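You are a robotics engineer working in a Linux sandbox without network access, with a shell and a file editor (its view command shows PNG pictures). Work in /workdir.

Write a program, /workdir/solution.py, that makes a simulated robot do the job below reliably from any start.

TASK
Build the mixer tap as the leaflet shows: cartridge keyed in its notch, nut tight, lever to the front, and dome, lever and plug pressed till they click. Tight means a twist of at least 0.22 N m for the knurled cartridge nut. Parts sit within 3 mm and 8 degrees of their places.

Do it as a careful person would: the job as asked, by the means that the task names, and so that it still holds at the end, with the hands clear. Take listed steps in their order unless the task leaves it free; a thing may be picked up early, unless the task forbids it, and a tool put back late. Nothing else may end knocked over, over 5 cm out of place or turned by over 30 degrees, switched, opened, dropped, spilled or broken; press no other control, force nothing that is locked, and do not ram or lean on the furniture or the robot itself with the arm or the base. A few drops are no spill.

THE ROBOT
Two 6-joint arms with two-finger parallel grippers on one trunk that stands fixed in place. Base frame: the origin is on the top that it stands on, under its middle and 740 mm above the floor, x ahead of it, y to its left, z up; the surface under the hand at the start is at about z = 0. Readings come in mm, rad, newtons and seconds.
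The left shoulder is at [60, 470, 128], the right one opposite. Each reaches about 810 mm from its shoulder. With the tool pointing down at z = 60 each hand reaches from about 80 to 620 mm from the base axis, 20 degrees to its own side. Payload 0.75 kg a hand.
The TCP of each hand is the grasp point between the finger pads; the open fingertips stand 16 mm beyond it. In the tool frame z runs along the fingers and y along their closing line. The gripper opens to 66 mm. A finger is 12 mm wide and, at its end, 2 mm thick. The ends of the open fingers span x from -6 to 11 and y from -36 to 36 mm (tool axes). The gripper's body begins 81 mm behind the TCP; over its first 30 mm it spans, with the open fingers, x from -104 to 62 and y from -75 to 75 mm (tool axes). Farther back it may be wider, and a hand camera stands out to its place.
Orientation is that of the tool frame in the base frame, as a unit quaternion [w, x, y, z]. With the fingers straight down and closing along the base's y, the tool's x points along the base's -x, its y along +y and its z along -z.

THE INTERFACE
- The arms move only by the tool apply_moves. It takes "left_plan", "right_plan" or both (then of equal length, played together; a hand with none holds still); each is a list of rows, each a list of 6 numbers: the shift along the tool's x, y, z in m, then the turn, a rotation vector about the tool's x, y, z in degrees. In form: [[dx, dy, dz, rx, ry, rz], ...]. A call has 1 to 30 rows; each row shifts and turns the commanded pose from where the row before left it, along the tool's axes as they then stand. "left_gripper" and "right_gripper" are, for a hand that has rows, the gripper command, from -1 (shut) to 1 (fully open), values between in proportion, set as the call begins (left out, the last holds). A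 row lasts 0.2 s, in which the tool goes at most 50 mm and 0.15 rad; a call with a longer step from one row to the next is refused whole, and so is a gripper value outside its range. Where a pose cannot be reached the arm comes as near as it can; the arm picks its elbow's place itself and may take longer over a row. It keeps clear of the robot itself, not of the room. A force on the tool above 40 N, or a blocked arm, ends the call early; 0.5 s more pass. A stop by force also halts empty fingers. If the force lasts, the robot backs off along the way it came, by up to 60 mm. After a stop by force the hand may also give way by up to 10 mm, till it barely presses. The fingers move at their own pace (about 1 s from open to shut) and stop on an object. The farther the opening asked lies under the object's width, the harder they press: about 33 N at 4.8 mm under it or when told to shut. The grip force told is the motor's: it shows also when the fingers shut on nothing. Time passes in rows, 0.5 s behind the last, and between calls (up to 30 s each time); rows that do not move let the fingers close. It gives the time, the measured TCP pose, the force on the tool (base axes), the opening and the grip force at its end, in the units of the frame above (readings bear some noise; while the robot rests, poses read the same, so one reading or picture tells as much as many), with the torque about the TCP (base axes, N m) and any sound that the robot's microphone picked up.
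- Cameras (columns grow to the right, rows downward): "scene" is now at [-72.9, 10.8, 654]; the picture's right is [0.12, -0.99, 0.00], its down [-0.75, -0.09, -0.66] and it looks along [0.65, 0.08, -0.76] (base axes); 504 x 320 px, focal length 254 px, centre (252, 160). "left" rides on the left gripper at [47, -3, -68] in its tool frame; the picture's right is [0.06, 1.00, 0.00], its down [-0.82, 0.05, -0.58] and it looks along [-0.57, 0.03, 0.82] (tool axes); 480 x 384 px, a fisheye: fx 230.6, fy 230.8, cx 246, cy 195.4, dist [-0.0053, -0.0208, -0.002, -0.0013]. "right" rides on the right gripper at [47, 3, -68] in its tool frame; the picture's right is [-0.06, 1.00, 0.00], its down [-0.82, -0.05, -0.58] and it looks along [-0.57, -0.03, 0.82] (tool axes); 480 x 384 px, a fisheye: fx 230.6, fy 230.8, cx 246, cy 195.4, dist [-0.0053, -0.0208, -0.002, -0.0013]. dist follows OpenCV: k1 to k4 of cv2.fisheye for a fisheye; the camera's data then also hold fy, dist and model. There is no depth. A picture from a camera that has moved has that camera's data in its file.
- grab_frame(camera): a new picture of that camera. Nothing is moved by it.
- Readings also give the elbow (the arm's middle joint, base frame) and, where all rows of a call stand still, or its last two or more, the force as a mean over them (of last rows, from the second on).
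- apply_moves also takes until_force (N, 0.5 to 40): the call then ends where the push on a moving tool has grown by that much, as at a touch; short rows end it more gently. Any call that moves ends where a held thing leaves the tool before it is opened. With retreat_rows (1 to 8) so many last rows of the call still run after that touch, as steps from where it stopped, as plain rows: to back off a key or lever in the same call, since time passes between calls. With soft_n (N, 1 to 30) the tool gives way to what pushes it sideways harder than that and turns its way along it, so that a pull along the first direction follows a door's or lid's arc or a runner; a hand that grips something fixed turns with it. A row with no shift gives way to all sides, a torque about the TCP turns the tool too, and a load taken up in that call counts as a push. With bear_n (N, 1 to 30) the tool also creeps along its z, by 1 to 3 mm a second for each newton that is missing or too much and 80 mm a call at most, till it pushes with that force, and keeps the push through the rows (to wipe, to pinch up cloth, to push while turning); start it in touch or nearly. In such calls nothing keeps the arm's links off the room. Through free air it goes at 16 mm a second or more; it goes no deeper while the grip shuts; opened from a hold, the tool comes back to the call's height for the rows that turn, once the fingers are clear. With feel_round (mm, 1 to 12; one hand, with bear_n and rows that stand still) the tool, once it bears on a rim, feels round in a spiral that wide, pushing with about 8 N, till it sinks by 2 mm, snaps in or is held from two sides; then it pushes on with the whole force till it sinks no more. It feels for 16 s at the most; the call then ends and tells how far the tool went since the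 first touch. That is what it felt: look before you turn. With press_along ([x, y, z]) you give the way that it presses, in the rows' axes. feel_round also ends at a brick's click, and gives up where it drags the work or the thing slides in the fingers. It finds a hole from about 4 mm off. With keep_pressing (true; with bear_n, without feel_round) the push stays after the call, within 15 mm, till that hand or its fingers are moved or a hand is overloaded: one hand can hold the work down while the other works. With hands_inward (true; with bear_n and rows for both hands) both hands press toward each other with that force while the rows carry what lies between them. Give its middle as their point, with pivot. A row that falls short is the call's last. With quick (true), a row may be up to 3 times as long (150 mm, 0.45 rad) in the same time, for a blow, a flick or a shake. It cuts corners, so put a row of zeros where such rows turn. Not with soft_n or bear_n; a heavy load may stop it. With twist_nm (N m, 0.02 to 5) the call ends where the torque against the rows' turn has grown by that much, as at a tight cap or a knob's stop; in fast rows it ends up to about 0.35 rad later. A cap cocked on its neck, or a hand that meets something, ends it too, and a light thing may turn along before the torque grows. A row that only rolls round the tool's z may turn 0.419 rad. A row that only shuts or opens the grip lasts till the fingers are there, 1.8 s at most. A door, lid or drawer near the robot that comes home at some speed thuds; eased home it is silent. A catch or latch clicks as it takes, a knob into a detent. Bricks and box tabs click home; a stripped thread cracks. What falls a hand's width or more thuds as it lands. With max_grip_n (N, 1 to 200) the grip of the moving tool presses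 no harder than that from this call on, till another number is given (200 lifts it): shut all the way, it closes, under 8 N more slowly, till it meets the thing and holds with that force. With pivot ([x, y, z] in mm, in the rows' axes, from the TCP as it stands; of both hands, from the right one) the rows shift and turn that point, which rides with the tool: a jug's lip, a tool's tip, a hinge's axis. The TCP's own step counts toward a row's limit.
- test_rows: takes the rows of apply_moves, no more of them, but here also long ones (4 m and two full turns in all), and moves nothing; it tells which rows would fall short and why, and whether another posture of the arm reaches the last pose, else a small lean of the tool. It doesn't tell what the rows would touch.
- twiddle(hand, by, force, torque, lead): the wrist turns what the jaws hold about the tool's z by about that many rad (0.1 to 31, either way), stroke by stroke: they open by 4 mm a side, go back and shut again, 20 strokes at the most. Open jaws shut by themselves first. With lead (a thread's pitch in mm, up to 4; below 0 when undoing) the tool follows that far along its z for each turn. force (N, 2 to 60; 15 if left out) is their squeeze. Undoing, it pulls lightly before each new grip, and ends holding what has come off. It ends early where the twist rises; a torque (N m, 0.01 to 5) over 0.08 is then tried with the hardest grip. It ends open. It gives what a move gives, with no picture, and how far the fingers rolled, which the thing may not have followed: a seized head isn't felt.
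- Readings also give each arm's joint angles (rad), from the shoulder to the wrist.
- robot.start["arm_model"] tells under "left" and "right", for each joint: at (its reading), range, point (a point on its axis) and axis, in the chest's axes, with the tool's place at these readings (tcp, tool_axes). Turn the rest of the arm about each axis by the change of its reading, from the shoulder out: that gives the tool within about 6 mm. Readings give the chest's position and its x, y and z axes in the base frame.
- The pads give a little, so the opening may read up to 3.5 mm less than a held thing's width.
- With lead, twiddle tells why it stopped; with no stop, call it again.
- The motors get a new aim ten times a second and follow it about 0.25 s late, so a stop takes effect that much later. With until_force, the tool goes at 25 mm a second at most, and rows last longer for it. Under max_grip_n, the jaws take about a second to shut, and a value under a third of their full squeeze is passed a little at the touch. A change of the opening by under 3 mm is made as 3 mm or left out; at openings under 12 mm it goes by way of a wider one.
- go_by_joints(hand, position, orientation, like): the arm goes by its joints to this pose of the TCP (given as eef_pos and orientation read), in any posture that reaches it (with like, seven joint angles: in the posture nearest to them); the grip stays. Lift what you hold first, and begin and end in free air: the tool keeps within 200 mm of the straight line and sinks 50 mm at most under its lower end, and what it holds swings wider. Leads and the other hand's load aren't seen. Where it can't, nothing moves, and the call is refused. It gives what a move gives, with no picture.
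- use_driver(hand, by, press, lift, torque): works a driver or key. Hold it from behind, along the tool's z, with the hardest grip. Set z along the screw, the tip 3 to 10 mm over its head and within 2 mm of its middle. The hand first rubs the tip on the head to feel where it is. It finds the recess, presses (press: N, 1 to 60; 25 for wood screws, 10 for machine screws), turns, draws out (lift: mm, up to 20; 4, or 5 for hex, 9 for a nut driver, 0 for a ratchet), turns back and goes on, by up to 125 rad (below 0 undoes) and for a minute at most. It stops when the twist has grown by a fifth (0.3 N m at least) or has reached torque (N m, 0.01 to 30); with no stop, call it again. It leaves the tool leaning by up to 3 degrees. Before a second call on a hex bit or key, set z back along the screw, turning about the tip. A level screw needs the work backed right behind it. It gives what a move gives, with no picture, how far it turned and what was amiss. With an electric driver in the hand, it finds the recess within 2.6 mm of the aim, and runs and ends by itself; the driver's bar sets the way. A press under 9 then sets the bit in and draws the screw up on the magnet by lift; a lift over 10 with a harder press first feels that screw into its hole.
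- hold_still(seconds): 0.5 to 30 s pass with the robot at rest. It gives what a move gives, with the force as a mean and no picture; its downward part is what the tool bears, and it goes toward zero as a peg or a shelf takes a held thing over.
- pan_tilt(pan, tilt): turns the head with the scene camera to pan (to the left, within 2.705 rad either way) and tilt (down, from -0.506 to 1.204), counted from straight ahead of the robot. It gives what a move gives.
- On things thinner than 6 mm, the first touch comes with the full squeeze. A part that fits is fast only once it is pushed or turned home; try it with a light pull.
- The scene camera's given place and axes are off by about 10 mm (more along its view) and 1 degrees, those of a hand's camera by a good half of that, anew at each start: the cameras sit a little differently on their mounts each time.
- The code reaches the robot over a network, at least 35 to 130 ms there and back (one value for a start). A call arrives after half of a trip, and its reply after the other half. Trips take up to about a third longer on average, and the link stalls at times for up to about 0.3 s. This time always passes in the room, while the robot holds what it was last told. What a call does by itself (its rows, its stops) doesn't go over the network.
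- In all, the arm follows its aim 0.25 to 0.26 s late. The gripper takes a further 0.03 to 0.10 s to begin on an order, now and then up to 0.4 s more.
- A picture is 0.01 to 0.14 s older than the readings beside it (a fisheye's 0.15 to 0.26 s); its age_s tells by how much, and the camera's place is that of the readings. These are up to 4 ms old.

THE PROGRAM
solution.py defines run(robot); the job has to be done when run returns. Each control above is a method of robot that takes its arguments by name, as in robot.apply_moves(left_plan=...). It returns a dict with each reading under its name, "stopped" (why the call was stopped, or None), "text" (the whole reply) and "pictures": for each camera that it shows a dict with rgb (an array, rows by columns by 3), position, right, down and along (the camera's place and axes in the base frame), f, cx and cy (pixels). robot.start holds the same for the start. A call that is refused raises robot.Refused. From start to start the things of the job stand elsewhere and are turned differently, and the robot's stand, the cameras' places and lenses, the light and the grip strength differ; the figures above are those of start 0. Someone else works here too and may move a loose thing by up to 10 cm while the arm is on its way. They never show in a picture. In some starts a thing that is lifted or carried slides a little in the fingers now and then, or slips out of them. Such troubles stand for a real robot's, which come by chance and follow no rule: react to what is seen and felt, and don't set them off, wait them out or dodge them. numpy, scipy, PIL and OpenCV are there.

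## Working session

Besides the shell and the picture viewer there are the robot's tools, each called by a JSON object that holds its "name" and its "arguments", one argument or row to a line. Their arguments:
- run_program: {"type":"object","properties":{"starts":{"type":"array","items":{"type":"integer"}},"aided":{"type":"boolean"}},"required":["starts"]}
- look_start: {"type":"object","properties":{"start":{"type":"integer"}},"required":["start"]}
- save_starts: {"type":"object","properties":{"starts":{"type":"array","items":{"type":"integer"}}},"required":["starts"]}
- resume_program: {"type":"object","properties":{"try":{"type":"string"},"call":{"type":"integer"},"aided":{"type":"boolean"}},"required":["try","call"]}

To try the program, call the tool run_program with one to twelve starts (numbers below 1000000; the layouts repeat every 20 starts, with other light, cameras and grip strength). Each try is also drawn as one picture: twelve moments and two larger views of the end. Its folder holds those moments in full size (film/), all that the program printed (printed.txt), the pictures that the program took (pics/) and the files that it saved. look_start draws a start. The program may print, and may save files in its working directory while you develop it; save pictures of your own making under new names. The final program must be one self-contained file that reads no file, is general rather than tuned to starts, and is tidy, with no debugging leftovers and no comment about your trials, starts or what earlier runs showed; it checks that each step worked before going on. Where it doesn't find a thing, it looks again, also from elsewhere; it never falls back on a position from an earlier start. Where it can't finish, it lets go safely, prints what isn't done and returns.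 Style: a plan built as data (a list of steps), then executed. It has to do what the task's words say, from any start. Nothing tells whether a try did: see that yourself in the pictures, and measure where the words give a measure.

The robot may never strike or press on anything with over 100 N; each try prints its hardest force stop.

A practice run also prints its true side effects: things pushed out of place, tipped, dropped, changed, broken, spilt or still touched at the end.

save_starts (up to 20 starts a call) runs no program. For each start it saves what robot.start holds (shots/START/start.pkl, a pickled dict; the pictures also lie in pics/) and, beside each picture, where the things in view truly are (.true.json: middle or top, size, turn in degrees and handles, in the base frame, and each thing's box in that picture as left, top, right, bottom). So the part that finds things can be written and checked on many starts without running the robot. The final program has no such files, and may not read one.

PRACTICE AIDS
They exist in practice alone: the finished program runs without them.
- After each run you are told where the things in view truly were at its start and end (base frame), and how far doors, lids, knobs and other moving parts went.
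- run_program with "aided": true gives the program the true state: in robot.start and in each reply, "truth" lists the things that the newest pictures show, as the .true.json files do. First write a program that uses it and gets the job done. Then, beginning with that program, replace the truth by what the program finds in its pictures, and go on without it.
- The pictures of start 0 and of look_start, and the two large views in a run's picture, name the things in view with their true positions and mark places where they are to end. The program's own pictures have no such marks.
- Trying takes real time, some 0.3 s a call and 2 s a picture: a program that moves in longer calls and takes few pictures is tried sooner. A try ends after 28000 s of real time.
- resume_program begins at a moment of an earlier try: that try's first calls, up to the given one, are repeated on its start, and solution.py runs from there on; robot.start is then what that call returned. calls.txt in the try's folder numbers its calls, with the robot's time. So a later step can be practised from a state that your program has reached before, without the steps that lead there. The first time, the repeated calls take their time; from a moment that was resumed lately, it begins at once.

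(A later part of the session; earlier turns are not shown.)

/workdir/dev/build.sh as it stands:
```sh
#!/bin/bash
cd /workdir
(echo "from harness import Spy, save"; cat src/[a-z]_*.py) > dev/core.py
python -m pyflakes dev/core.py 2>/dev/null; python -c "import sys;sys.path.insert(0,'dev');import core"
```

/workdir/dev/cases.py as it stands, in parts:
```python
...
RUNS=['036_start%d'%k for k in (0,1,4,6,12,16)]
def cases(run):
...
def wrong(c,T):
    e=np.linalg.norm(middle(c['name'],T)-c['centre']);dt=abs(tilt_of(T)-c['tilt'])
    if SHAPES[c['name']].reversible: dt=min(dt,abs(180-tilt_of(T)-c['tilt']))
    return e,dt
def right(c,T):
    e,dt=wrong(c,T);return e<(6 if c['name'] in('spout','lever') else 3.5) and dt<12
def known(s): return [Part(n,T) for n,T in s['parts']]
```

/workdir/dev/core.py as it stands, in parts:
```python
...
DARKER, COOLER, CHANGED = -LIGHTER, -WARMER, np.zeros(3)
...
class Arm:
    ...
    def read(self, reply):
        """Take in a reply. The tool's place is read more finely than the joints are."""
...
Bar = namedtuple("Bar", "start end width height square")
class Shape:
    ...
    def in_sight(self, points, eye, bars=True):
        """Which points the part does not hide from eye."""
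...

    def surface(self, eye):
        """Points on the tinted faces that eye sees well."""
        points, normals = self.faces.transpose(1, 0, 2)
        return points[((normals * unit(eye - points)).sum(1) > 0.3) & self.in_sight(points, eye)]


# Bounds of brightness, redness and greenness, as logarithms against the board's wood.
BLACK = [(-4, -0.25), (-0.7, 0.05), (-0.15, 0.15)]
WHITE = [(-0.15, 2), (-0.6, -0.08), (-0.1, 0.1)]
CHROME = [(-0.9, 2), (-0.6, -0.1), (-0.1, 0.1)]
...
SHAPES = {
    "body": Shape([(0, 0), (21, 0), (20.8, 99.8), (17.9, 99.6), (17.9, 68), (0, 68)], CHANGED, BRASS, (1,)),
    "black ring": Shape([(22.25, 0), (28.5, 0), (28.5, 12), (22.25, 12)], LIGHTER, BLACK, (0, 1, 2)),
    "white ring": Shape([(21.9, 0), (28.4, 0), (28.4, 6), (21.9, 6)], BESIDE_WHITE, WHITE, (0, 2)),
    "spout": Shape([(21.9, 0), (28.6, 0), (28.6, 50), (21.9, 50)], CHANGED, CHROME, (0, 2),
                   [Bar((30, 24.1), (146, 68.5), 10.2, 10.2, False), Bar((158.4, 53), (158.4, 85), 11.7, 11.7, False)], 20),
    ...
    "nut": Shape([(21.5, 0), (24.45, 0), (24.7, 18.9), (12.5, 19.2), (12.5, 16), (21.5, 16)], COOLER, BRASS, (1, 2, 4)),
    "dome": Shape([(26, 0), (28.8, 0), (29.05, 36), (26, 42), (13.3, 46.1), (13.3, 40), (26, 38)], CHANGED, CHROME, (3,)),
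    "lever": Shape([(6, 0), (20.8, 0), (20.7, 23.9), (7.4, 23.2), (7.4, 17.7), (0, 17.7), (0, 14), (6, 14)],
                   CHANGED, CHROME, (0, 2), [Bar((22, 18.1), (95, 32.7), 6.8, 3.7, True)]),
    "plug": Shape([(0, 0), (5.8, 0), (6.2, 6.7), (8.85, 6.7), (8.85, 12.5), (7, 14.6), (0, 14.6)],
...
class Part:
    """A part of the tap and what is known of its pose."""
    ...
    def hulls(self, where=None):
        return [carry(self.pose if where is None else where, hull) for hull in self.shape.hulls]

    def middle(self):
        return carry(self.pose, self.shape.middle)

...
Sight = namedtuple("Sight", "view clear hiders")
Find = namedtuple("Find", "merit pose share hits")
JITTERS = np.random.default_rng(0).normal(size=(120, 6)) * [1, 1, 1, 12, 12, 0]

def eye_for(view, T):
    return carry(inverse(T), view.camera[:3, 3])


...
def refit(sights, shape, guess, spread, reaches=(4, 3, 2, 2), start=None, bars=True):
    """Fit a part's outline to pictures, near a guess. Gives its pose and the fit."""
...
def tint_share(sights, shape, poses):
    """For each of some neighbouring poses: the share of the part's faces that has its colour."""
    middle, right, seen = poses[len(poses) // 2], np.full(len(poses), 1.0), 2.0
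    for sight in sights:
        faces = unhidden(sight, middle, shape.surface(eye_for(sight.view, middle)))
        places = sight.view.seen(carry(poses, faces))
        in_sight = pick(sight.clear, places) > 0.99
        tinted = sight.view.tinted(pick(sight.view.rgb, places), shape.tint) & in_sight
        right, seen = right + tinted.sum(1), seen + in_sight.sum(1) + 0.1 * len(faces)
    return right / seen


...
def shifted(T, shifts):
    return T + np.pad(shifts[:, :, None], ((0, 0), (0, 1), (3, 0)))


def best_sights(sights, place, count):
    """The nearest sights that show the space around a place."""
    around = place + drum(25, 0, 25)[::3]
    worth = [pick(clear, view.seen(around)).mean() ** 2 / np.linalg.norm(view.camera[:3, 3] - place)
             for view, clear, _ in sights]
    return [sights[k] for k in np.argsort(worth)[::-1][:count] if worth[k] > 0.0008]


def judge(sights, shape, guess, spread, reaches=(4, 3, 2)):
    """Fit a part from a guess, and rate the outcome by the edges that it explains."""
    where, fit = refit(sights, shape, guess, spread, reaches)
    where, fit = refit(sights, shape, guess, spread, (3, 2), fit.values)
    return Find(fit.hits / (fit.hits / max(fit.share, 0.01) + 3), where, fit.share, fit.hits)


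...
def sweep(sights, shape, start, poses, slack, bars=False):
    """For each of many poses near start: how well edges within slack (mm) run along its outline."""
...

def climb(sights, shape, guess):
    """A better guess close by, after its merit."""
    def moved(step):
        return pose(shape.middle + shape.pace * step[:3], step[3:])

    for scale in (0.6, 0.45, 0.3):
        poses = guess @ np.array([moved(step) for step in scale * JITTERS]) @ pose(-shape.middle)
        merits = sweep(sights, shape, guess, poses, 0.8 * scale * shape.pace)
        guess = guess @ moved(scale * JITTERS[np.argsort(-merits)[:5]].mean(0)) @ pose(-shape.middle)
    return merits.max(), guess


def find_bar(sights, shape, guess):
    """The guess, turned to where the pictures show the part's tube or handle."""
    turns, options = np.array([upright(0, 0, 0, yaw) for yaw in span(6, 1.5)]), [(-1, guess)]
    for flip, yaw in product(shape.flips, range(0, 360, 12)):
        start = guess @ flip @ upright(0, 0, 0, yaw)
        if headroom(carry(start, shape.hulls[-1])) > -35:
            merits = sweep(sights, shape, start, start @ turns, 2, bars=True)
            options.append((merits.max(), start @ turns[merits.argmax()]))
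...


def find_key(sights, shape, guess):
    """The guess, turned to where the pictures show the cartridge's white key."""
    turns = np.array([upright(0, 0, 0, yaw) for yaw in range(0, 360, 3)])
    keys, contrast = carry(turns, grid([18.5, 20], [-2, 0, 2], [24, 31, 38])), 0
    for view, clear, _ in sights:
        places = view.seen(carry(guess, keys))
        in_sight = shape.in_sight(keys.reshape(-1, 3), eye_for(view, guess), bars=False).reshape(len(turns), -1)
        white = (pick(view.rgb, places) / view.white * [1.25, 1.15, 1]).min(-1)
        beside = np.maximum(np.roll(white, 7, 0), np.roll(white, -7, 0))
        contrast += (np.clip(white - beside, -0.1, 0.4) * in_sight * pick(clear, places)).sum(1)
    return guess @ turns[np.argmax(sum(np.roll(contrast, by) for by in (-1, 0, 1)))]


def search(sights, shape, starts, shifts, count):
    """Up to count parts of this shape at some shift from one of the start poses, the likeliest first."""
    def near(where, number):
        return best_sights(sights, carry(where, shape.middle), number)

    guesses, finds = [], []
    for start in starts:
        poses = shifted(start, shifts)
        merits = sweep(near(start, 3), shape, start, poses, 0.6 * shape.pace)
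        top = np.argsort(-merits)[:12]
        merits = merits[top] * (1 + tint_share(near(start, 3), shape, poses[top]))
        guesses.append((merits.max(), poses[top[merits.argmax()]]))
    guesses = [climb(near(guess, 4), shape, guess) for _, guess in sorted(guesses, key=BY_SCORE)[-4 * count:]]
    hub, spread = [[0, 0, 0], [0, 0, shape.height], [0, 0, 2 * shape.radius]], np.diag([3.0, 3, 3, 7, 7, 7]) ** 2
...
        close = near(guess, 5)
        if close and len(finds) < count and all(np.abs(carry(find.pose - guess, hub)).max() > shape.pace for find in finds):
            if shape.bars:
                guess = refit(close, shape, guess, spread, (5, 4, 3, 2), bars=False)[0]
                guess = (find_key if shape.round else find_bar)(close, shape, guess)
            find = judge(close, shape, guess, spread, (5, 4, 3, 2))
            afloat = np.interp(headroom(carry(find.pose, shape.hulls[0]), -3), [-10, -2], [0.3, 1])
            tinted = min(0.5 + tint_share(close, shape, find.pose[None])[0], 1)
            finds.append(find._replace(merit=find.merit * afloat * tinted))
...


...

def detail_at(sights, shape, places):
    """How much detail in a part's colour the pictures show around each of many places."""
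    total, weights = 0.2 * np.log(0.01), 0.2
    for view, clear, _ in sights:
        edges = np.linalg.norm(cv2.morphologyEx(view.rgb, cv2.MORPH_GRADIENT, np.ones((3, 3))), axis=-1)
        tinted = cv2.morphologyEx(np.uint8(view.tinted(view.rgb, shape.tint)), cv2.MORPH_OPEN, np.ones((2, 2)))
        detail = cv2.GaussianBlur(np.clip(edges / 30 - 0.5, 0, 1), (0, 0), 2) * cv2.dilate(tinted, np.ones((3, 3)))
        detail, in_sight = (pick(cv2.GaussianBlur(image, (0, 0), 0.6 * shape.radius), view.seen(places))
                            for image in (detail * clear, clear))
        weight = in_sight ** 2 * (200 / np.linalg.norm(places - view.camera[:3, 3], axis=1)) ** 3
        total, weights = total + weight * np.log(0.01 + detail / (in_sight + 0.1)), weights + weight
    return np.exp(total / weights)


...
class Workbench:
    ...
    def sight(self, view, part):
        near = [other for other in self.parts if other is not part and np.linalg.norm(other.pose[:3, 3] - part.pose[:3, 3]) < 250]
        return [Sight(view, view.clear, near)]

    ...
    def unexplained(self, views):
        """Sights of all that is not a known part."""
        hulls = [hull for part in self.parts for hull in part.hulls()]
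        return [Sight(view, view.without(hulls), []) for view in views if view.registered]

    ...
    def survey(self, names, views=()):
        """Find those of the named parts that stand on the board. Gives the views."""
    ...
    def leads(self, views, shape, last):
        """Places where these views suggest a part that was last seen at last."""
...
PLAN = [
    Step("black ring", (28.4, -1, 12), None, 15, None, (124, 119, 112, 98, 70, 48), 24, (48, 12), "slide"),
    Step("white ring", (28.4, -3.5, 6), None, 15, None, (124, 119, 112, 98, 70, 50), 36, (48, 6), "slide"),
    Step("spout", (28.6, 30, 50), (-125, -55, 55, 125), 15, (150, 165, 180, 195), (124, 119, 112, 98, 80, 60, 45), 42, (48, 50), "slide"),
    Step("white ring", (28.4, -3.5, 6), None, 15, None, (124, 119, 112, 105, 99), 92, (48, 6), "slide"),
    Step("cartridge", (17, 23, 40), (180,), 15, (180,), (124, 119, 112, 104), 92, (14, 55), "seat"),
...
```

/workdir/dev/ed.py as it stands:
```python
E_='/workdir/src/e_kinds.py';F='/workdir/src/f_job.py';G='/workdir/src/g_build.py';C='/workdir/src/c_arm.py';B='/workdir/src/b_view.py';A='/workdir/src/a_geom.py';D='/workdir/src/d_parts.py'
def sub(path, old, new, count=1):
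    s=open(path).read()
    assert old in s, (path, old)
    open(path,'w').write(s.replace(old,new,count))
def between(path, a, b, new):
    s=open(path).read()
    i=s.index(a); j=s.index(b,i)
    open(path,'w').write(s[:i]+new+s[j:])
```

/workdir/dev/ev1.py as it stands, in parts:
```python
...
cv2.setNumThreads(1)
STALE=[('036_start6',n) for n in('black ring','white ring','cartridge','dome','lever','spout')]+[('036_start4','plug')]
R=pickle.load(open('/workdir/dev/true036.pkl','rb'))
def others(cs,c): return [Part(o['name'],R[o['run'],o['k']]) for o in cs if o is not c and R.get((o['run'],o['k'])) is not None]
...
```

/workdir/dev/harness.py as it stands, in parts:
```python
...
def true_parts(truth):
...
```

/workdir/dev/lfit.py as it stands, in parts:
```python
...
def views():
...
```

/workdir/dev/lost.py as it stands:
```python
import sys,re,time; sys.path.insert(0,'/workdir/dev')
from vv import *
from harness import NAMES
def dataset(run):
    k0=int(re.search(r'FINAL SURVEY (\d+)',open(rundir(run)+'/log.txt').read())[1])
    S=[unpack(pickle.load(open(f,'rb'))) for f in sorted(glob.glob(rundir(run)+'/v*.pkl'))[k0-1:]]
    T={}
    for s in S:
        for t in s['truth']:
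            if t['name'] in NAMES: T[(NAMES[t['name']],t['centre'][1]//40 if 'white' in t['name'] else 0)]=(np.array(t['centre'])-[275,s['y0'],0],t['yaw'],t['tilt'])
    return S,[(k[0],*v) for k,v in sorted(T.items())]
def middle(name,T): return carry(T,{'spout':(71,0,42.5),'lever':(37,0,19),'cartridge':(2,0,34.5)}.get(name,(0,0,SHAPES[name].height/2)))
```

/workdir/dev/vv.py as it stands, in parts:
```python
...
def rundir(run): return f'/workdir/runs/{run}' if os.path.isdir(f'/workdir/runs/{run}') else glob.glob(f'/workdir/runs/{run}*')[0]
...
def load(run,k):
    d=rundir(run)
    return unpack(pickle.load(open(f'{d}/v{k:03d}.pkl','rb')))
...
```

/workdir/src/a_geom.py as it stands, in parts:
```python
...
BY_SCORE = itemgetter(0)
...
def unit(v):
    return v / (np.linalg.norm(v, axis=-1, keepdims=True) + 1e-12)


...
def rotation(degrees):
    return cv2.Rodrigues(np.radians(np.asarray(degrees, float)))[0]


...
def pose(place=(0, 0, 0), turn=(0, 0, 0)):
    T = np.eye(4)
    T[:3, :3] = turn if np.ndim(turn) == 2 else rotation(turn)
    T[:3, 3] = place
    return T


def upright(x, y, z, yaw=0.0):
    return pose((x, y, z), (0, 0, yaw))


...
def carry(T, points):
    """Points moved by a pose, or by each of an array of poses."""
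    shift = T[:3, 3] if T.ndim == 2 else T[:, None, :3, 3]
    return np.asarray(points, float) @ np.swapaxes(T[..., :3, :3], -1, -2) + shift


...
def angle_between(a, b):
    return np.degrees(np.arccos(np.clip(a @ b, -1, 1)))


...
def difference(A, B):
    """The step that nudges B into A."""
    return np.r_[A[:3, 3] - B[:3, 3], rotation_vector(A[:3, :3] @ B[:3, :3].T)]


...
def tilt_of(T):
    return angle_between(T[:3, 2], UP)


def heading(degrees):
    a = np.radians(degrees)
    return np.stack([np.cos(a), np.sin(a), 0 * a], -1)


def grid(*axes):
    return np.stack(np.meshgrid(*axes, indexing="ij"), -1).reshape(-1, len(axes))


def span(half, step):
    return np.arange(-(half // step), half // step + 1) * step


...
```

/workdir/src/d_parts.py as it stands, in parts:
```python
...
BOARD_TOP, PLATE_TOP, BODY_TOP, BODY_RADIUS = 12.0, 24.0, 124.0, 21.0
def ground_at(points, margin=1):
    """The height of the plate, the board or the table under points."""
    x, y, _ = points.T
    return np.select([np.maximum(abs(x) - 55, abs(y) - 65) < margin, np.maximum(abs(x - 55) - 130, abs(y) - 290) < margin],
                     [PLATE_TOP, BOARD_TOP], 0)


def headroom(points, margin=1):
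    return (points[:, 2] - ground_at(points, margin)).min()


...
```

```bash
cd /workdir; sed -i "s/if SHAPES\[c\['name'\]\].reversible:/if 'ring' in c['name']:/" dev/cases.py; OMP_NUM_THREADS=1 python dev/ev1.py | sort
```

```text
black ring 0  0   good 0.54 bad 0.12 [ 4. 10.] 1.2 
black ring 1  16  good 0.48 bad 0.15 [5. 2.] 1.2 
black ring 12 164 good 0.5 bad 0.19 [5. 4.] 1.2 
black ring 16 4   good 0.56 bad 0.12 [ 6. 27.] 1.0 
black ring 4  16  good 0.46 bad 0.09 [ 6. 10.] 1.3 
cartridge  1  90  good 0.57 bad 0.37 [29.  1.] 1.5 
cartridge  12 90  good 0.66 bad 0.1 [23. 64.] 1.7 
cartridge  16 0   good 0.67 bad 0.18 [ 27. 180.] 1.8 
cartridge  4  90  good 0.6 bad 0.48 [29.  1.] 1.4 
dome       0  0   good 0.67 bad 0.17 [  8. 180.] 1.2 
dome       1  93  good None bad 0.29 [17. 11.] 0.5 <<<
dome       12 87  good 0.5 bad 0.27 [ 7. 32.] 1.2 
dome       16 0   good 0.75 bad 0.28 [  5. 178.] 1.7 
dome       4  0   good 0.71 bad 0.28 [  5. 178.] 1.3 
lever      0  0   good 0.59 bad 0.45 [ 14. 178.] 2.3 
lever      1  93  good 0.59 bad 0.49 [19.  6.] 1.9 
lever      12 25  good 0.67 bad 0.53 [ 66. 132.] 2.5 
lever      16 0   good 0.68 bad 0.54 [ 16. 179.] 2.1 
lever      4  22  good 0.66 bad 0.51 [ 44. 137.] 2.8 
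nut        0  50  good 0.68 bad 0.36 [ 1. 82.] 1.5 
nut        1  180 good 0.59 bad 0.11 [ 10. 156.] 1.5 
nut        12 0   good 0.66 bad 0.66 [1. 1.] 1.4 
nut        16 0   good 0.65 bad 0.65 [1. 1.] 1.6 
nut        4  177 good 0.61 bad 0.13 [ 14. 164.] 1.5 
nut        6  180 good 0.55 bad 0.19 [ 4. 15.] 1.2 
plug       12 180 good 0.52 bad 0.46 [  3. 173.] 1.2 
plug       16 65  good 0.65 bad 0.44 [ 2. 59.] 1.3 
plug       6  180 good 0.53 bad 0.4 [  3. 167.] 1.0 
spout      0  20  good 0.67 bad 0.3 [13. 10.] 3.1 
spout      1  90  good 0.33 bad 0.23 [85. 14.] 2.5 
spout      12 90  good 0.33 bad 0.22 [80. 19.] 3.1 
spout      16 90  good 0.35 bad 0.23 [68. 33.] 2.5 
spout      4  90  good 0.32 bad 0.21 [64. 35.] 3.1 
white ring 1  2   good 0.62 bad 0.37 [ 5. 13.] 1.1 
white ring 12 4   good 0.58 bad 0.58 [1. 1.] 0.8 
white ring 12 9   good None bad 0.18 [19. 51.] 1.0 <<<
white ring 16 38  good 0.69 bad 0.43 [ 1. 16.] 1.2 
white ring 4  15  good 0.62 bad 0.62 [1. 1.] 1.4 
```

```bash
cd /workdir; python - <<'E'
import sys,re; sys.path.insert(0,'dev')
from ed import *
between(E_,"    def surface(self, eye):","\n\n# Bounds of",'''    def surface(self, eye, up):
        """Points on the tinted faces that eye sees well. Chrome counts where it mirrors the ceiling."""
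        points, normals = self.faces.transpose(1, 0, 2)
        towards = unit(eye - points)
        facing = (normals * towards).sum(1)
        true_colour = (2 * facing * (normals @ up) - towards @ up > 0.2) | (self.tint is not CHROME)
        return points[(facing > 0.3) & true_colour & self.in_sight(points, eye)]
''')
sub(E_,"shape.surface(eye_for(sight.view, middle))","shape.surface(eye_for(sight.view, middle), middle[2, :3])")
sub(E_,"(21.9, 50)], CHANGED, CHROME, (0, 2),","(21.9, 50)], CHANGED, CHROME, (0, 1, 2),")
sub(E_,"CHANGED, CHROME, (3,)),","CHANGED, CHROME, (1, 3)),")
sub(E_,"CHANGED, CHROME, (0, 2), [Bar((22","CHANGED, CHROME, (0, 1, 2), [Bar((22")
E
bash dev/build.sh; OMP_NUM_THREADS=1 python dev/ev1.py spout dome lever| sort
cat > dev/ev0.py <<'E'
"""Initial survey on saved views."""
import sys; sys.path.insert(0,'/workdir/dev')
from cases import *
from harness import true_parts
from multiprocessing import Pool
cv2.setNumThreads(1)
class Fake(Workbench):
    def __init__(s): s.parts=[Part("body", upright(0, 0, PLATE_TOP), fitted=True)];s.guide=s.parts[0];s.log=[]
    def note(s,*a): s.log.append(a)
    def tour(s,stops): return []
def work(r):
    log=open(rundir(r)+'/log.txt').read().split('CHECKPOINT step0')[0].split(' found ')[0]
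    S=[load(r,int(k)) for k in re.findall(r'look (\d+) ',log)];t0=time.time()
    T=true_parts(S[0]['truth']) if S[0]['truth'] else []
    for s in S[1:]:
        if s['truth'] and any(t['name']=='tap body' for t in s['truth']):
            for n,P in true_parts(s['truth']):
                if not any(n==m and np.linalg.norm(P[:3,3]-Q[:3,3])<20 for m,Q in T): T.append((n,P))
    j=Fake();j.survey([s.name for s in PLAN],[s['view'] for s in S])
    out=[]
    for p,l in zip(j.parts[1:],j.log):
        Q=min([Q for n,Q in T if n==p.name] or [np.eye(4)],key=lambda Q:np.linalg.norm(Q[:3,3]-p.pose[:3,3]))
        d=difference(p.pose,Q);e=np.linalg.norm(d[:3]);a=np.linalg.norm(d[3:]) if p.shape.bars else angle_between(p.pose[:3,2],Q[:3,2])
        out.append((p.name,f"{p.name[:3]} {l[-1]:.2f}"+(f" !{e:.0f}/{a:.0f}" if e>2.5 or a>8 else '')))
    print(r,len(out),' '.join(o[1] for o in sorted(out)),round(time.time()-t0),flush=True)
if __name__=='__main__':
    runs=sys.argv[1:] or ['029_start%d'%k for k in (3,4,6,11,12,16,17,19)]+['028_start%d'%k for k in (0,1,2)]+['034_start5','034_start8']
    with Pool(2) as p: p.map(work,runs,1)
E
OMP_NUM_THREADS=1 python dev/ev0.py
```

```text
dome       0  0   good 0.67 bad 0.16 [  8. 179.] 1.2 
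dome       1  93  good None bad 0.58 [4. 3.] 0.4 <<<
dome       12 87  good None bad 0.26 [ 7. 24.] 1.1 <<<
dome       16 0   good 0.74 bad 0.25 [  5. 179.] 1.7 
dome       4  0   good 0.71 bad 0.28 [  5. 178.] 1.3 
lever      0  0   good 0.6 bad 0.45 [ 12. 178.] 2.2 
lever      1  93  good 0.6 bad 0.51 [20.  6.] 1.8 
lever      12 25  good 0.67 bad 0.53 [ 14. 131.] 2.5 
lever      16 0   good 0.68 bad 0.54 [ 16. 179.] 2.1 
lever      4  22  good 0.66 bad 0.51 [ 44. 137.] 2.7 
spout      0  20  good 0.67 bad 0.37 [ 8. 10.] 3.1 
spout      1  90  good 0.6 bad 0.11 [68. 17.] 2.8 
spout      12 90  good 0.61 bad 0.33 [9. 3.] 3.1 
spout      16 90  good 0.63 bad 0.33 [19.  2.] 2.4 
spout      4  90  good 0.58 bad 0.22 [62. 36.] 3.1 
034_start8 8 bla 0.69 car 0.68 dom 0.63 nut 0.77 plu 0.65 spo 0.66 whi 0.75 whi 0.76 12
034_start5 8 bla 0.64 car 0.69 dom 0.65 nut 0.76 plu 0.60 spo 0.63 whi 0.74 whi 0.76 12multiprocessing.pool.RemoteTraceback: 
"""
Traceback (most recent call last):
  File "/workdir/dev/ev0.py", line 19, in work
    j=Fake();j.survey([s.name for s in PLAN],[s['view'] for s in S])
             ~~~~~~~~^^^^^^^^^^^^^^^^^^^^^^^^^^^^^^^^^^^^^^^^^^^^^^^
  File "/workdir/dev/core.py", line 1245, in survey
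    sights = self.unexplained(views)
  File "/workdir/dev/core.py", line 1230, in unexplained
    return [Sight(view, view.without(hulls), []) for view in views if view.registered]
                                                                      ^^^^^^^^^^^^^^^
AttributeError: 'View' object has no attribute 'registered'
"""

The above exception was the direct cause of the following exception:

Traceback (most recent call last):
  File "/workdir/dev/ev0.py", line 28, in <module>
    with Pool(2) as p: p.map(work,runs,1)
                       ~~~~~^^^^^^^^^^^^^
AttributeError: 'View' object has no attribute 'registered'
```

```bash
cd /workdir; sed -i "s/    runs=sys.argv\[1:\] or .*/    runs=sys.argv[1:] or ['031_start%d'%k for k in (1,4,6,11,12,17)]+['032_start0','033_start2','033_start3','034_start5','034_start8','036_start16']/" dev/ev0.py; cat > /tmp/s.py <<'E'
import sys; sys.path.insert(0,'/workdir/dev')
from ev0 import *
r='034_start5'
log=open(rundir(r)+'/log.txt').read().split(' found ')[0]
S=[load(r,int(k)) for k in re.findall(r'look (\d+) ',log)]
j=Fake();si=j.unexplained([s['view'] for s in S]);sh=SHAPES['lever']
T=[T for n,T in true_parts(S[0]['truth']) if n=='lever'][0];print(T[:3,3])
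shifts=grid(span(32,4),span(32,4),[0]);G_=[]
for tile in TILES:
    start=pose(tile);near=best_sights(si,carry(start,sh.middle),3);poses=shifted(start,shifts)
    m=sweep(near,sh,start,poses,0.6*sh.pace);top=np.argsort(-m)[:12];t=tint_share(near,sh,poses[top]);k=np.argmax(m[top]*(1+t))
    G_.append((m[top][k]*(1+t[k]),m[top][k],t[k],poses[top[k]]))
for i,g in enumerate(sorted(G_,key=lambda g:-g[0])[:22]):
    c=climb(best_sights(si,carry(g[3],sh.middle),4),sh,g[3]);print(i,np.array(g[:3]),g[3][:3,3],round(c[0],2),c[1][:3,3],round(tilt_of(c[1])))
E
python /tmp/s.py
```

```text
[145.   -64.76  20.63]
0 [0.69 0.37 0.9 ] [148. -64.  20.] 0.35 [145.31 -63.71  22.09] 6
1 [0.62 0.52 0.2 ] [-32. 228.  20.] 0.4 [-30.22 232.35  18.43] 15
2 [0.58 0.35 0.65] [ -28. -128.   20.] 0.23 [ -26.06 -131.87   24.94] 9
3 [0.57 0.46 0.24] [-32. 236.  12.] 0.43 [-29.77 237.21   7.44] 19
4 [0.57 0.48 0.2 ] [-32. 228.  20.] 0.4 [-30.22 232.35  18.43] 15
5 [0.57 0.43 0.31] [-24. 224.  20.] 0.42 [-29.29 230.67  18.89] 11
6 [0.55 0.3  0.83] [148. -64.  12.] 0.32 [146.75 -63.58  17.78] 1
7 [0.55 0.49 0.11] [-32. 224.  12.] 0.44 [-33.76 225.62   8.48] 8
8 [0.52 0.43 0.21] [-28. 236.  12.] 0.44 [-29.41 236.54   8.24] 17
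9 [0.51 0.35 0.46] [ -32. -124.   12.] 0.22 [ -30.43 -129.52   14.49] 11
10 [0.49 0.49 0.02] [-32. 136.  20.] 0.41 [-29.76 133.73  18.26] 10
11 [0.48 0.47 0.02] [ -28. -224.   12.] 0.35 [ -26.11 -220.07   10.12] 10
12 [0.48 0.47 0.02] [ -28. -220.   20.] 0.35 [ -31.88 -217.67   18.62] 18
13 [0.48 0.46 0.03] [-28. 132.  20.] 0.4 [-29.08 133.6   18.55] 9
14 [0.48 0.41 0.18] [ 52. 196.  20.] 0.36 [ 50.79 197.8   14.9 ] 22
15 [0.48 0.39 0.21] [ 48. 184.  12.] 0.41 [ 54.48 186.71   8.19] 8
16 [0.47 0.47 0.02] [-32. 136.  12.] 0.42 [-28.03 136.31   8.64] 3
17 [0.47 0.41 0.15] [-32. 224.  20.] 0.42 [-30.96 230.53  16.83] 8
18 [0.46 0.45 0.02] [ -24. -224.   12.] 0.36 [ -24.52 -225.34    7.22] 4
19 [0.46 0.45 0.02] [ -28. -224.   20.] 0.34 [ -29.9  -218.21   18.98] 11
20 [0.45 0.29 0.58] [  56. -148.   20.] 0.21 [  52.26 -148.05   24.79] 10
21 [0.45 0.44 0.02] [-28. 136.  12.] 0.41 [-27.42 136.53   7.  ] 3
```

```bash
cd /workdir; python - <<'E'
import sys,re; sys.path.insert(0,'dev')
from ed import *
sub(E_,"    return merits.max(), guess\n","    return merits.max() * (1 + tint_share(sights, shape, guess[None])[0]), guess\n")
sub(E_,'''        poses = shifted(start, shifts)
        merits = sweep(near(start, 3), shape, start, poses, 0.6 * shape.pace)
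''','''        poses = shifted(start, shifts)
        ground = ground_at(carry(poses, shape.middle[None])[:, 0], -shape.pace)
        sunk = carry(start, shape.hulls[0])[:, 2].min() + shifts[:, 2] < ground - 1.5 * shape.pace
        merits = sweep(near(start, 3), shape, start, poses, 0.6 * shape.pace) - sunk
''')
sub(E_,"[-4 * count:]]","[-6 * count:]]")
E
bash dev/build.sh; OMP_NUM_THREADS=1 python dev/ev1.py | sort | awk '{printf "%s |", $0; if (NR%2==0) print ""}' | tr -s ' '; OMP_NUM_THREADS=1 python dev/ev0.py
```

```text
black ring 0 0 good 0.54 bad 0.09 [ 1. 31.] 1.5 |black ring 1 16 good 0.51 bad 0.51 [0. 0.] 1.5 |
black ring 12 164 good 0.51 bad 0.51 [1. 1.] 1.5 |black ring 16 4 good 0.56 bad 0.56 [0. 0.] 1.3 |
black ring 4 16 good 0.46 bad 0.18 [17. 8.] 1.5 |cartridge 1 90 good 0.57 bad 0.37 [29. 1.] 1.7 |
cartridge 12 90 good 0.66 bad 0.38 [28. 1.] 2.1 |cartridge 16 0 good 0.67 bad 0.14 [ 24. 177.] 2.1 |
cartridge 4 90 good 0.6 bad 0.49 [30. 0.] 1.6 |dome 0 0 good 0.67 bad 0.16 [ 8. 179.] 1.3 |
dome 1 93 good None bad 0.58 [4. 3.] 0.5 <<< |dome 12 87 good None bad 0.26 [ 7. 24.] 1.5 <<< |
dome 16 0 good 0.74 bad 0.21 [ 7. 179.] 2.2 |dome 4 0 good 0.72 bad 0.19 [ 8. 180.] 1.5 |
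lever 0 0 good 0.59 bad 0.46 [ 12. 178.] 2.3 |lever 1 93 good 0.6 bad 0.51 [20. 6.] 2.0 |
lever 12 25 good 0.67 bad 0.53 [ 14. 131.] 3.0 |lever 16 0 good 0.67 bad 0.54 [ 16. 179.] 2.3 |
lever 4 22 good 0.66 bad 0.48 [ 15. 138.] 3.3 |nut 0 50 good 0.68 bad 0.36 [ 1. 82.] 1.6 |
nut 1 180 good 0.59 bad 0.12 [ 0. 135.] 1.7 |nut 12 0 good 0.66 bad 0.13 [ 7. 139.] 1.8 |
nut 16 0 good 0.65 bad 0.15 [ 8. 142.] 1.9 |nut 4 177 good 0.62 bad 0.62 [1. 0.] 1.9 |
nut 6 180 good 0.54 bad 0.54 [2. 1.] 1.3 |plug 12 180 good 0.52 bad 0.46 [ 3. 173.] 1.4 |
plug 16 65 good 0.65 bad 0.47 [ 2. 59.] 1.5 |plug 6 180 good 0.53 bad 0.44 [ 3. 166.] 1.1 |
spout 0 20 good 0.67 bad 0.37 [ 8. 10.] 3.2 |spout 1 90 good 0.6 bad 0.11 [68. 17.] 3.0 |
spout 12 90 good 0.61 bad 0.33 [9. 3.] 3.5 |spout 16 90 good 0.63 bad 0.33 [19. 2.] 2.9 |
spout 4 90 good 0.58 bad 0.29 [81. 18.] 3.3 |white ring 1 2 good 0.63 bad 0.63 [0. 1.] 1.4 |
white ring 12 4 good 0.58 bad 0.58 [1. 1.] 1.0 |white ring 12 9 good 0.41 bad 0.22 [19. 54.] 1.3 |
white ring 16 38 good 0.69 bad 0.4 [ 4. 19.] 1.7 |white ring 4 15 good 0.62 bad 0.62 [1. 1.] 1.7 |
031_start1 9 bla 0.65 car 0.68 dom 0.59 lev 0.56 nut 0.75 plu 0.65 spo 0.65 whi 0.73 whi 0.75 14
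031_start4 9 bla 0.67 car 0.74 dom 0.64 lev 0.63 nut 0.79 plu 0.63 spo 0.65 whi 0.76 whi 0.76 14
031_start11 9 bla 0.69 car 0.72 dom 0.63 lev 0.63 nut 0.79 plu 0.63 spo 0.61 whi 0.73 whi 0.73 13
031_start6 9 bla 0.65 car 0.64 dom 0.54 lev 0.60 nut 0.78 plu 0.59 spo 0.59 whi 0.73 whi 0.76 14
031_start12 9 bla 0.66 car 0.67 dom 0.64 lev 0.61 nut 0.78 plu 0.63 spo 0.59 whi 0.75 whi 0.76 14
031_start17 9 bla 0.64 car 0.60 !4/1 dom 0.54 lev 0.58 !4/1 nut 0.69 plu 0.55 !3/12 spo 0.65 whi 0.68 whi 0.69 13
033_start2 9 bla 0.69 car 0.70 dom 0.64 lev 0.62 nut 0.78 plu 0.61 !2/9 spo 0.64 whi 0.75 whi 0.76 13
032_start0 9 bla 0.68 car 0.70 dom 0.67 lev 0.64 nut 0.80 plu 0.65 spo 0.53 !50/180 whi 0.75 whi 0.77 13
034_start5 9 bla 0.64 car 0.69 dom 0.65 lev 0.63 nut 0.76 plu 0.57 !2/10 spo 0.63 whi 0.74 whi 0.76 13
033_start3 9 bla 0.58 car 0.68 dom 0.61 lev 0.63 nut 0.74 plu 0.57 !2/11 spo 0.53 !51/180 whi 0.73 whi 0.74 13
034_start8 9 bla 0.69 car 0.68 dom 0.63 lev 0.59 nut 0.77 plu 0.65 spo 0.66 whi 0.75 whi 0.76 14
036_start16 9 bla 0.74 car 0.72 dom 0.71 lev 0.71 nut 0.80 plu 0.67 spo 0.66 whi 0.75 whi 0.76 14
```

```bash
cd /workdir; python - <<'E'
import sys,re; sys.path.insert(0,'dev')
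from ed import *
sub(E_,"JITTERS = np.random.default_rng(0).normal(size=(120, 6)) * [1, 1, 1, 12, 12, 0]","JITTERS = np.random.default_rng(0).normal(size=(120, 6))")
sub(E_,"def climb(sights, shape, guess):","def climb(sights, shape, guess, tilt):")
sub(E_,"return pose(shape.middle + shape.pace * step[:3], step[3:])","return pose(shape.middle + shape.pace * step[:3], step[3:] * [tilt, tilt, 0])")
between(E_,"def find_bar(","def find_key(",'''def find_bar(sights, shape, guess):
    """The guess, turned to where the pictures show the part's tube or handle."""
    turns, options = np.array([upright(0, 0, 0, yaw) for yaw in span(6, 1.5)]), []
    for start in (guess @ upright(0, 0, 0, yaw) for yaw in range(0, 360, 12)):
        merits = sweep(sights, shape, start, start @ turns, 2, bars=True)
        options.append((merits.max() - (headroom(carry(start, shape.hulls[-1])) < -35), start @ turns[merits.argmax()]))
    return max(options, key=BY_SCORE)[1]


''')
between(E_,"def search(","def detail_at(",'''def settle(sights, shape, guess, tilt):
    """Fit a part from a guess of its hub, and rate it by its edges, its colour and the ground."""
    spread, guesses = np.diag([3, 3, 3, 0.6 * tilt, 0.6 * tilt, 5]) ** 2, [guess]
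    if shape.bars:
        guess = refit(sights, shape, guess, spread, (5, 4, 3, 2), bars=False)[0]
        guesses = [(find_key if shape.round else find_bar)(sights, shape, guess @ flip) for flip in shape.flips]
    find = max((judge(sights, shape, guess, spread, (5, 4, 3, 2)) for guess in guesses), key=BY_SCORE)
    afloat = np.interp(headroom(carry(find.pose, shape.hulls[0]), -3), [-10, -2], [0.3, 1])
    return find._replace(merit=find.merit * afloat * min(0.5 + tint_share(sights, shape, find.pose[None])[0], 1))


def search(sights, shape, starts, shifts, tilt, count):
    """Up to count parts of this shape, the likeliest first. Each lies at some shift from one
    of the start poses, and within about tilt degrees of it."""
    def near(where, number):
        return best_sights(sights, carry(where, shape.middle), number)

    guesses, finds, hub = [], [], [[0, 0, 0], [0, 0, shape.height], [0, 0, 2 * shape.radius]]
    for start in starts:
        close, poses = near(start, 3), shifted(start, shifts)
        ground = ground_at(carry(start, shape.middle) + shifts, -shape.pace)
        sunk = carry(start, shape.hulls[0])[:, 2].min() + shifts[:, 2] < ground - 1.5 * shape.pace
        merits = sweep(close, shape, start, poses, 0.6 * shape.pace) - sunk
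        top = np.argsort(-merits)[:12]
        merits = merits[top] * (1 + tint_share(close, shape, poses[top]))
        guesses.append((merits.max(), poses[top[merits.argmax()]]))
    guesses = [climb(near(guess, 4), shape, guess, tilt) for _, guess in sorted(guesses, key=BY_SCORE)[-6 * count:]]
    for _, guess in sorted(guesses, key=BY_SCORE, reverse=True):
        if len(finds) < count and all(np.abs(carry(find.pose - guess, hub)).max() > shape.pace for find in finds):
            finds += [settle(close, shape, guess, tilt) for close in [near(guess, 5)] if close]
    return sorted(finds, key=BY_SCORE, reverse=True)


def search_upright(sights, shape, tiles):
    return search(sights, shape, [pose(tile) for tile in tiles], grid(span(32, 4), span(32, 4), [0]), 3, 5)


def search_tumbled(sights, shape, middle, count):
    """Parts of this shape, turned any way, whose hub's middle lies near a place."""
    turns = [rotation(tilt * axis) for tilt in np.arange(0, 181 / len(shape.flips), 22.5)
             for axis in heading(np.linspace(0, 360, 1 + int(15.5 * np.sin(np.radians(tilt))), endpoint=False))]
    return search(sights, shape, [pose(middle, turn) @ pose(-shape.middle) for turn in turns],
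                  shape.pace * grid(span(3, 1), span(3, 1), span(4, 1)), 12, count)


''')
E
bash dev/build.sh; cat > /tmp/s.py <<'E'
import sys; sys.path.insert(0,'/workdir/dev')
from ev1 import *
r='036_start12';tour,cs=cases(r);c=[c for c in cs if c['name']=='dome'][0];sh=SHAPES['dome']
si=[Sight(s['view'],s['view'].clear,[]) for s in c['S']];T=R[r,c['k']];print(wrong(c,T),T[:3,2])
mid=carry(T,sh.middle)+np.random.default_rng(c['k']).uniform(-8,8,3)
turns = [rotation(tilt * axis) for tilt in np.arange(0, 181, 22.5) for axis in heading(np.linspace(0, 360, 1 + int(15.5 * np.sin(np.radians(tilt))), endpoint=False))]
shifts=sh.pace * grid(span(3, 1), span(3, 1), span(4, 1));G_=[]
for turn in turns:
    start=pose(mid,turn)@pose(-sh.middle);poses=shifted(start,shifts)
    m=sweep(si,sh,start,poses,0.6*sh.pace);top=np.argsort(-m)[:12];t=tint_share(si,sh,poses[top]);k=np.argmax(m[top]*(1+t))
    near=np.linalg.norm(mid+shifts-carry(T,sh.middle),axis=1)<6
    G_.append((m[top][k]*(1+t[k]),m[top][k],t[k],m[near].max(),poses[top[k]]))
for i,g in enumerate(sorted(G_,key=lambda g:-g[0])):
    a=angle_between(g[-1][:3,2],T[:3,2])
    if i<6 or a<25:
        cl=climb(si,sh,g[-1],12);print(i,np.array(g[:4]),round(a),carry(g[-1]-T,sh.middle),'->',round(cl[0],2),round(angle_between(cl[1][:3,2],T[:3,2])),carry(cl[1]-T,sh.middle),round(settle(si,sh,cl[1],12).merit,2))
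print(climb(si,sh,T,12)[0],[sweep(si,sh,T,T[None],s) for s in (1,2,3)],tint_share(si,sh,T[None]))
E
python /tmp/s.py
```

```text
(np.float64(0.27939388873702503), np.float64(0.16336210654044692)) [-0.24  0.97  0.05]
0 [0.74 0.4  0.85 0.37] 95 [ 1.61 -6.79 12.13] -> 0.48 102 [ 2.7  -9.46  9.3 ] 0.26
1 [0.7  0.38 0.86 0.36] 81 [-3.23 -6.79  2.45] -> 0.41 64 [-3.77 -5.77  2.44] 0.16
2 [0.69 0.37 0.85 0.31] 99 [ 1.61 -6.79  7.29] -> 0.53 100 [ 2.13 -7.32 10.04] 0.25
3 [0.69 0.37 0.85 0.35] 96 [ 6.46 -1.94  2.45] -> 0.53 86 [ 4.51 -2.68  3.1 ] 0.25
4 [0.64 0.37 0.75 0.37] 77 [-3.23 -1.94  2.45] -> 0.49 81 [-3.72 -2.84  2.84] 0.2
5 [0.63 0.35 0.81 0.3 ] 98 [ 6.46 -6.79  7.29] -> 0.41 87 [ 6.4  -3.75  5.07] 0.18
13 [0.52 0.28 0.85 0.29] 9 [ -3.23   2.9  -12.08] -> 0.49 3 [  0.53   2.34 -10.06] 0.13
57 [0.32 0.17 0.85 0.17] 14 [ 6.46 -1.94  7.29] -> 0.66 1 [1.28 0.46 1.28] 0.6
74 [0.22 0.13 0.69 0.1 ] 20 [-12.91   2.9   12.13] -> 0.31 16 [-11.56   1.54  11.54] 0.15
0.7809577059305173 [array([0.46]), array([0.43]), array([0.39])] [0.85]
```

```bash
cd /workdir; cat > dev/ev2.py <<'E'
import sys; sys.path.insert(0,'/workdir/dev')
from ev1 import *
import core,inspect as I
HARD=[('036_start12','dome'),('036_start1','spout'),('036_start16','spout'),('036_start1','lever'),('036_start16','plug'),('036_start1','cartridge'),('036_start4','black ring'),('036_start6','nut')]
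D=[]
for r,n in HARD:
    tour,cs=cases(r);c=[c for c in cs if c['name']==n][0]
    si=[Sight(s['view'],s['view'].clear,[p for p in known(s) if p.name=='body']+[p for p in others(cs,c) if np.linalg.norm(p.middle()-c['mid'])<120]) for s in c['S']]
    D.append((c,si))
SRC={f:I.getsource(getattr(core,f)) for f in('search','search_tumbled','climb')}
def work(v):
    for f,s in SRC.items():
        for a,b in v: s=s.replace(a,b)
        exec(s,core.__dict__)
    out=[];t0=time.time()
    for c,si in D:
        sh=SHAPES[c['name']];T=R[c['run'],c['k']];n=0;N=8 if c['name']=='dome' else 3
        for k in range(N):
            fs=core.search_tumbled(si,sh,carry(T,sh.middle)+np.random.default_rng(k).uniform(-10,10,3),4)
            n+=right(c,fs[0].pose)
        out.append(f'{n}/{N}')
    print([b for a,b in v],*out,round((time.time()-t0)/29,1),flush=True)
fine=[('22.5)','15)'),('15.5 *','23.5 *')]
V=[[],[('0.6 * shape.pace','0.9 * shape.pace')],fine,fine+[('0.6 * shape.pace','0.45 * shape.pace')],[('-6 * count','-15 * count')],[('22.5)','18)'),('15.5 *','19.5 *'),('-6 * count','-10 * count')]]
if __name__=='__main__':
    with Pool(2) as p: p.map(work,V,1)
E
OMP_NUM_THREADS=1 python dev/ev2.py
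```

```text
['0.9 * shape.pace'] 0/8 3/3 3/3 3/3 3/3 3/3 3/3 3/3 1.6
[] 7/8 3/3 3/3 3/3 3/3 3/3 3/3 3/3 1.7
['15)', '23.5 *'] 8/8 3/3 3/3 3/3 1/3 3/3 3/3 3/3 2.2
['15)', '23.5 *', '0.45 * shape.pace'] 8/8 3/3 3/3 3/3 3/3 3/3 3/3 3/3 2.2
['-15 * count'] 8/8 3/3 3/3 3/3 3/3 3/3 3/3 3/3 2.1
['18)', '19.5 *', '-10 * count'] 8/8 3/3 3/3 3/3 3/3 3/3 3/3 3/3 2.1
```

```bash
cd /workdir; python - <<'E'
import sys,re; sys.path.insert(0,'dev')
from ed import *
sub(E_,"181 / len(shape.flips), 22.5)","181 / len(shape.flips), 15)")
sub(E_,"15.5 * np.sin","23.5 * np.sin")
sub(E_,"poses, 0.6 * shape.pace) - sunk","poses, 0.5 * shape.pace) - sunk")
sub(E_,"[-6 * count:]","[-8 * count:]")
E
bash dev/build.sh
cat > dev/ev3.py <<'E'
"""Leads on the tour views."""
import sys; sys.path.insert(0,'/workdir/dev')
from ev1 import *
from ev0 import Fake
def work(r):
    tour,cs=cases(r)
    for c in cs:
        T=R.get((r,c['k']))
        if T is None or len(sys.argv)>1 and c['name'] not in sys.argv: continue
        j=Fake();j.parts=known(tour[0])+others(cs,c);sh=SHAPES[c['name']];mid=carry(T,sh.middle);t0=time.time()
        j.parts=[p for p in j.parts if not(p.name==c['name'] and np.linalg.norm(p.middle()-mid)<15)]
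        last=np.array([0,80.,0]) if c['name'] in('black ring','white ring','spout') else np.array([20,-90.,0])
        hit=None;n=0
        for place in j.leads([s['view'] for s in tour],sh,last):
            n+=1
            if np.linalg.norm(place-mid)<16: hit=n;break
            if n>3: break
        near=[i for i,l in enumerate(j.log) if np.abs(l[1]-mid)[:2].max()<3.5*sh.pace]
        print(c['name'].ljust(10),r[9:].ljust(2),str(c['tilt']).ljust(3),'yield',hit,'leads',len(j.log),'near',near[:2],[j.log[i][3] for i in near[:2]],'false',max([0]+[l[3] for l in j.log if np.linalg.norm(l[4]-mid)>25]),round(time.time()-t0),flush=True)
if __name__=='__main__':
    with Pool(2) as p: p.map(work,RUNS,1)
E
OMP_NUM_THREADS=1 python dev/ev0.py | cut -c1-150; OMP_NUM_THREADS=1 timeout 450 python dev/ev3.py | sed 's/np.float64//g' | sort
```

```text
031_start4 9 bla 0.67 car 0.74 dom 0.64 lev 0.63 nut 0.80 plu 0.63 spo 0.65 whi 0.76 whi 0.76 14
031_start1 9 bla 0.64 car 0.68 dom 0.55 lev 0.56 nut 0.75 plu 0.66 spo 0.65 whi 0.73 whi 0.75 15
031_start6 9 bla 0.65 car 0.64 dom 0.54 lev 0.60 nut 0.78 plu 0.60 spo 0.59 whi 0.73 whi 0.76 14
031_start11 9 bla 0.68 car 0.72 dom 0.62 lev 0.63 nut 0.78 plu 0.63 spo 0.57 whi 0.73 whi 0.73 14
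031_start12 9 bla 0.65 car 0.67 dom 0.64 lev 0.61 nut 0.77 plu 0.64 spo 0.59 whi 0.75 whi 0.76 14
031_start17 9 bla 0.63 car 0.60 !4/1 dom 0.53 lev 0.60 !4/1 nut 0.69 plu 0.55 !4/2 spo 0.65 whi 0.68 whi 0.68 14
032_start0 9 bla 0.68 car 0.70 dom 0.67 lev 0.64 nut 0.80 plu 0.65 spo 0.62 whi 0.74 whi 0.77 14
033_start2 9 bla 0.69 car 0.70 dom 0.65 lev 0.62 nut 0.78 plu 0.62 spo 0.64 whi 0.75 whi 0.76 14
033_start3 9 bla 0.58 car 0.68 dom 0.61 lev 0.63 nut 0.74 plu 0.58 spo 0.57 whi 0.73 whi 0.74 14
034_start5 9 bla 0.63 car 0.69 dom 0.65 lev 0.63 nut 0.76 plu 0.59 spo 0.63 whi 0.74 whi 0.76 15
034_start8 9 bla 0.69 car 0.68 dom 0.63 lev 0.59 nut 0.77 plu 0.64 spo 0.66 whi 0.75 whi 0.76 14
036_start16 9 bla 0.74 car 0.72 dom 0.71 lev 0.71 nut 0.79 plu 0.67 spo 0.66 whi 0.75 whi 0.76 15
black ring 0  0   yield 1 leads 1 near [] [] false 0 2
black ring 1  16  yield 1 leads 1 near [] [] false 0 2
black ring 12 164 yield 1 leads 1 near [] [] false 0 2
black ring 16 4   yield 1 leads 1 near [0] [(0.58)] false 0 2
black ring 4  16  yield 1 leads 79 near [0, 4] [(0.46), (0.48)] false 0.36 73
cartridge  1  90  yield 1 leads 1 near [0] [(0.63)] false 0 2
cartridge  12 90  yield 1 leads 1 near [0] [(0.62)] false 0 2
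cartridge  16 0   yield None leads 80 near [0] [(0.18)] false 0.36 138
cartridge  4  90  yield 1 leads 2 near [] [] false 0.48 4
dome       0  0   yield 1 leads 10 near [9] [(0.7)] false 0.26 16
dome       12 87  yield 1 leads 12 near [11] [(0.56)] false 0.38 19
dome       16 0   yield 1 leads 1 near [0] [(0.7)] false 0 2
dome       4  0   yield 1 leads 3 near [2] [(0.67)] false 0.09 5
lever      0  0   yield None leads 80 near [] [] false 0.56 159
lever      1  93  yield 1 leads 6 near [5] [(0.54)] false 0.32 12
lever      12 25  yield 1 leads 2 near [] [] false 0.3 4
lever      16 0   yield 1 leads 13 near [] [] false 0.34 25
lever      4  22  yield 1 leads 3 near [2] [(0.65)] false 0.28 6
nut        0  50  yield 1 leads 1 near [0] [(0.72)] false 0 1
nut        1  180 yield 1 leads 1 near [0] [(0.6)] false 0 2
nut        12 0   yield 1 leads 1 near [0] [(0.76)] false 0 2
nut        16 0   yield 1 leads 1 near [] [] false 0 2
nut        4  177 yield 1 leads 1 near [0] [(0.58)] false 0 2
nut        6  180 yield 1 leads 1 near [0] [(0.55)] false 0 2
plug       12 180 yield 1 leads 78 near [0] [(0.37)] false 0.17 99
plug       16 65  yield 1 leads 1 near [0] [(0.58)] false 0 2
plug       6  180 yield 1 leads 2 near [0] [(0.43)] false 0 3
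spout      0  20  yield 1 leads 6 near [] [] false 0.23 13
spout      1  90  yield 1 leads 3 near [] [] false 0.25 7
spout      12 90  yield 1 leads 3 near [2] [(0.66)] false 0.22 7
spout      16 90  yield 1 leads 5 near [4] [(0.64)] false 0.28 11
spout      4  90  yield 1 leads 11 near [] [] false 0.29 23
white ring 1  2   yield 1 leads 7 near [] [] false 0.28 7
white ring 12 4   yield 1 leads 6 near [5] [(0.74)] false 0.29 6
white ring 12 9   yield 1 leads 10 near [9] [(0.81)] false 0.29 9
white ring 16 38  yield 1 leads 6 near [5] [(0.68)] false 0.28 6
white ring 4  15  yield 1 leads 3 near [2] [(0.59)] false 0.22 3
```

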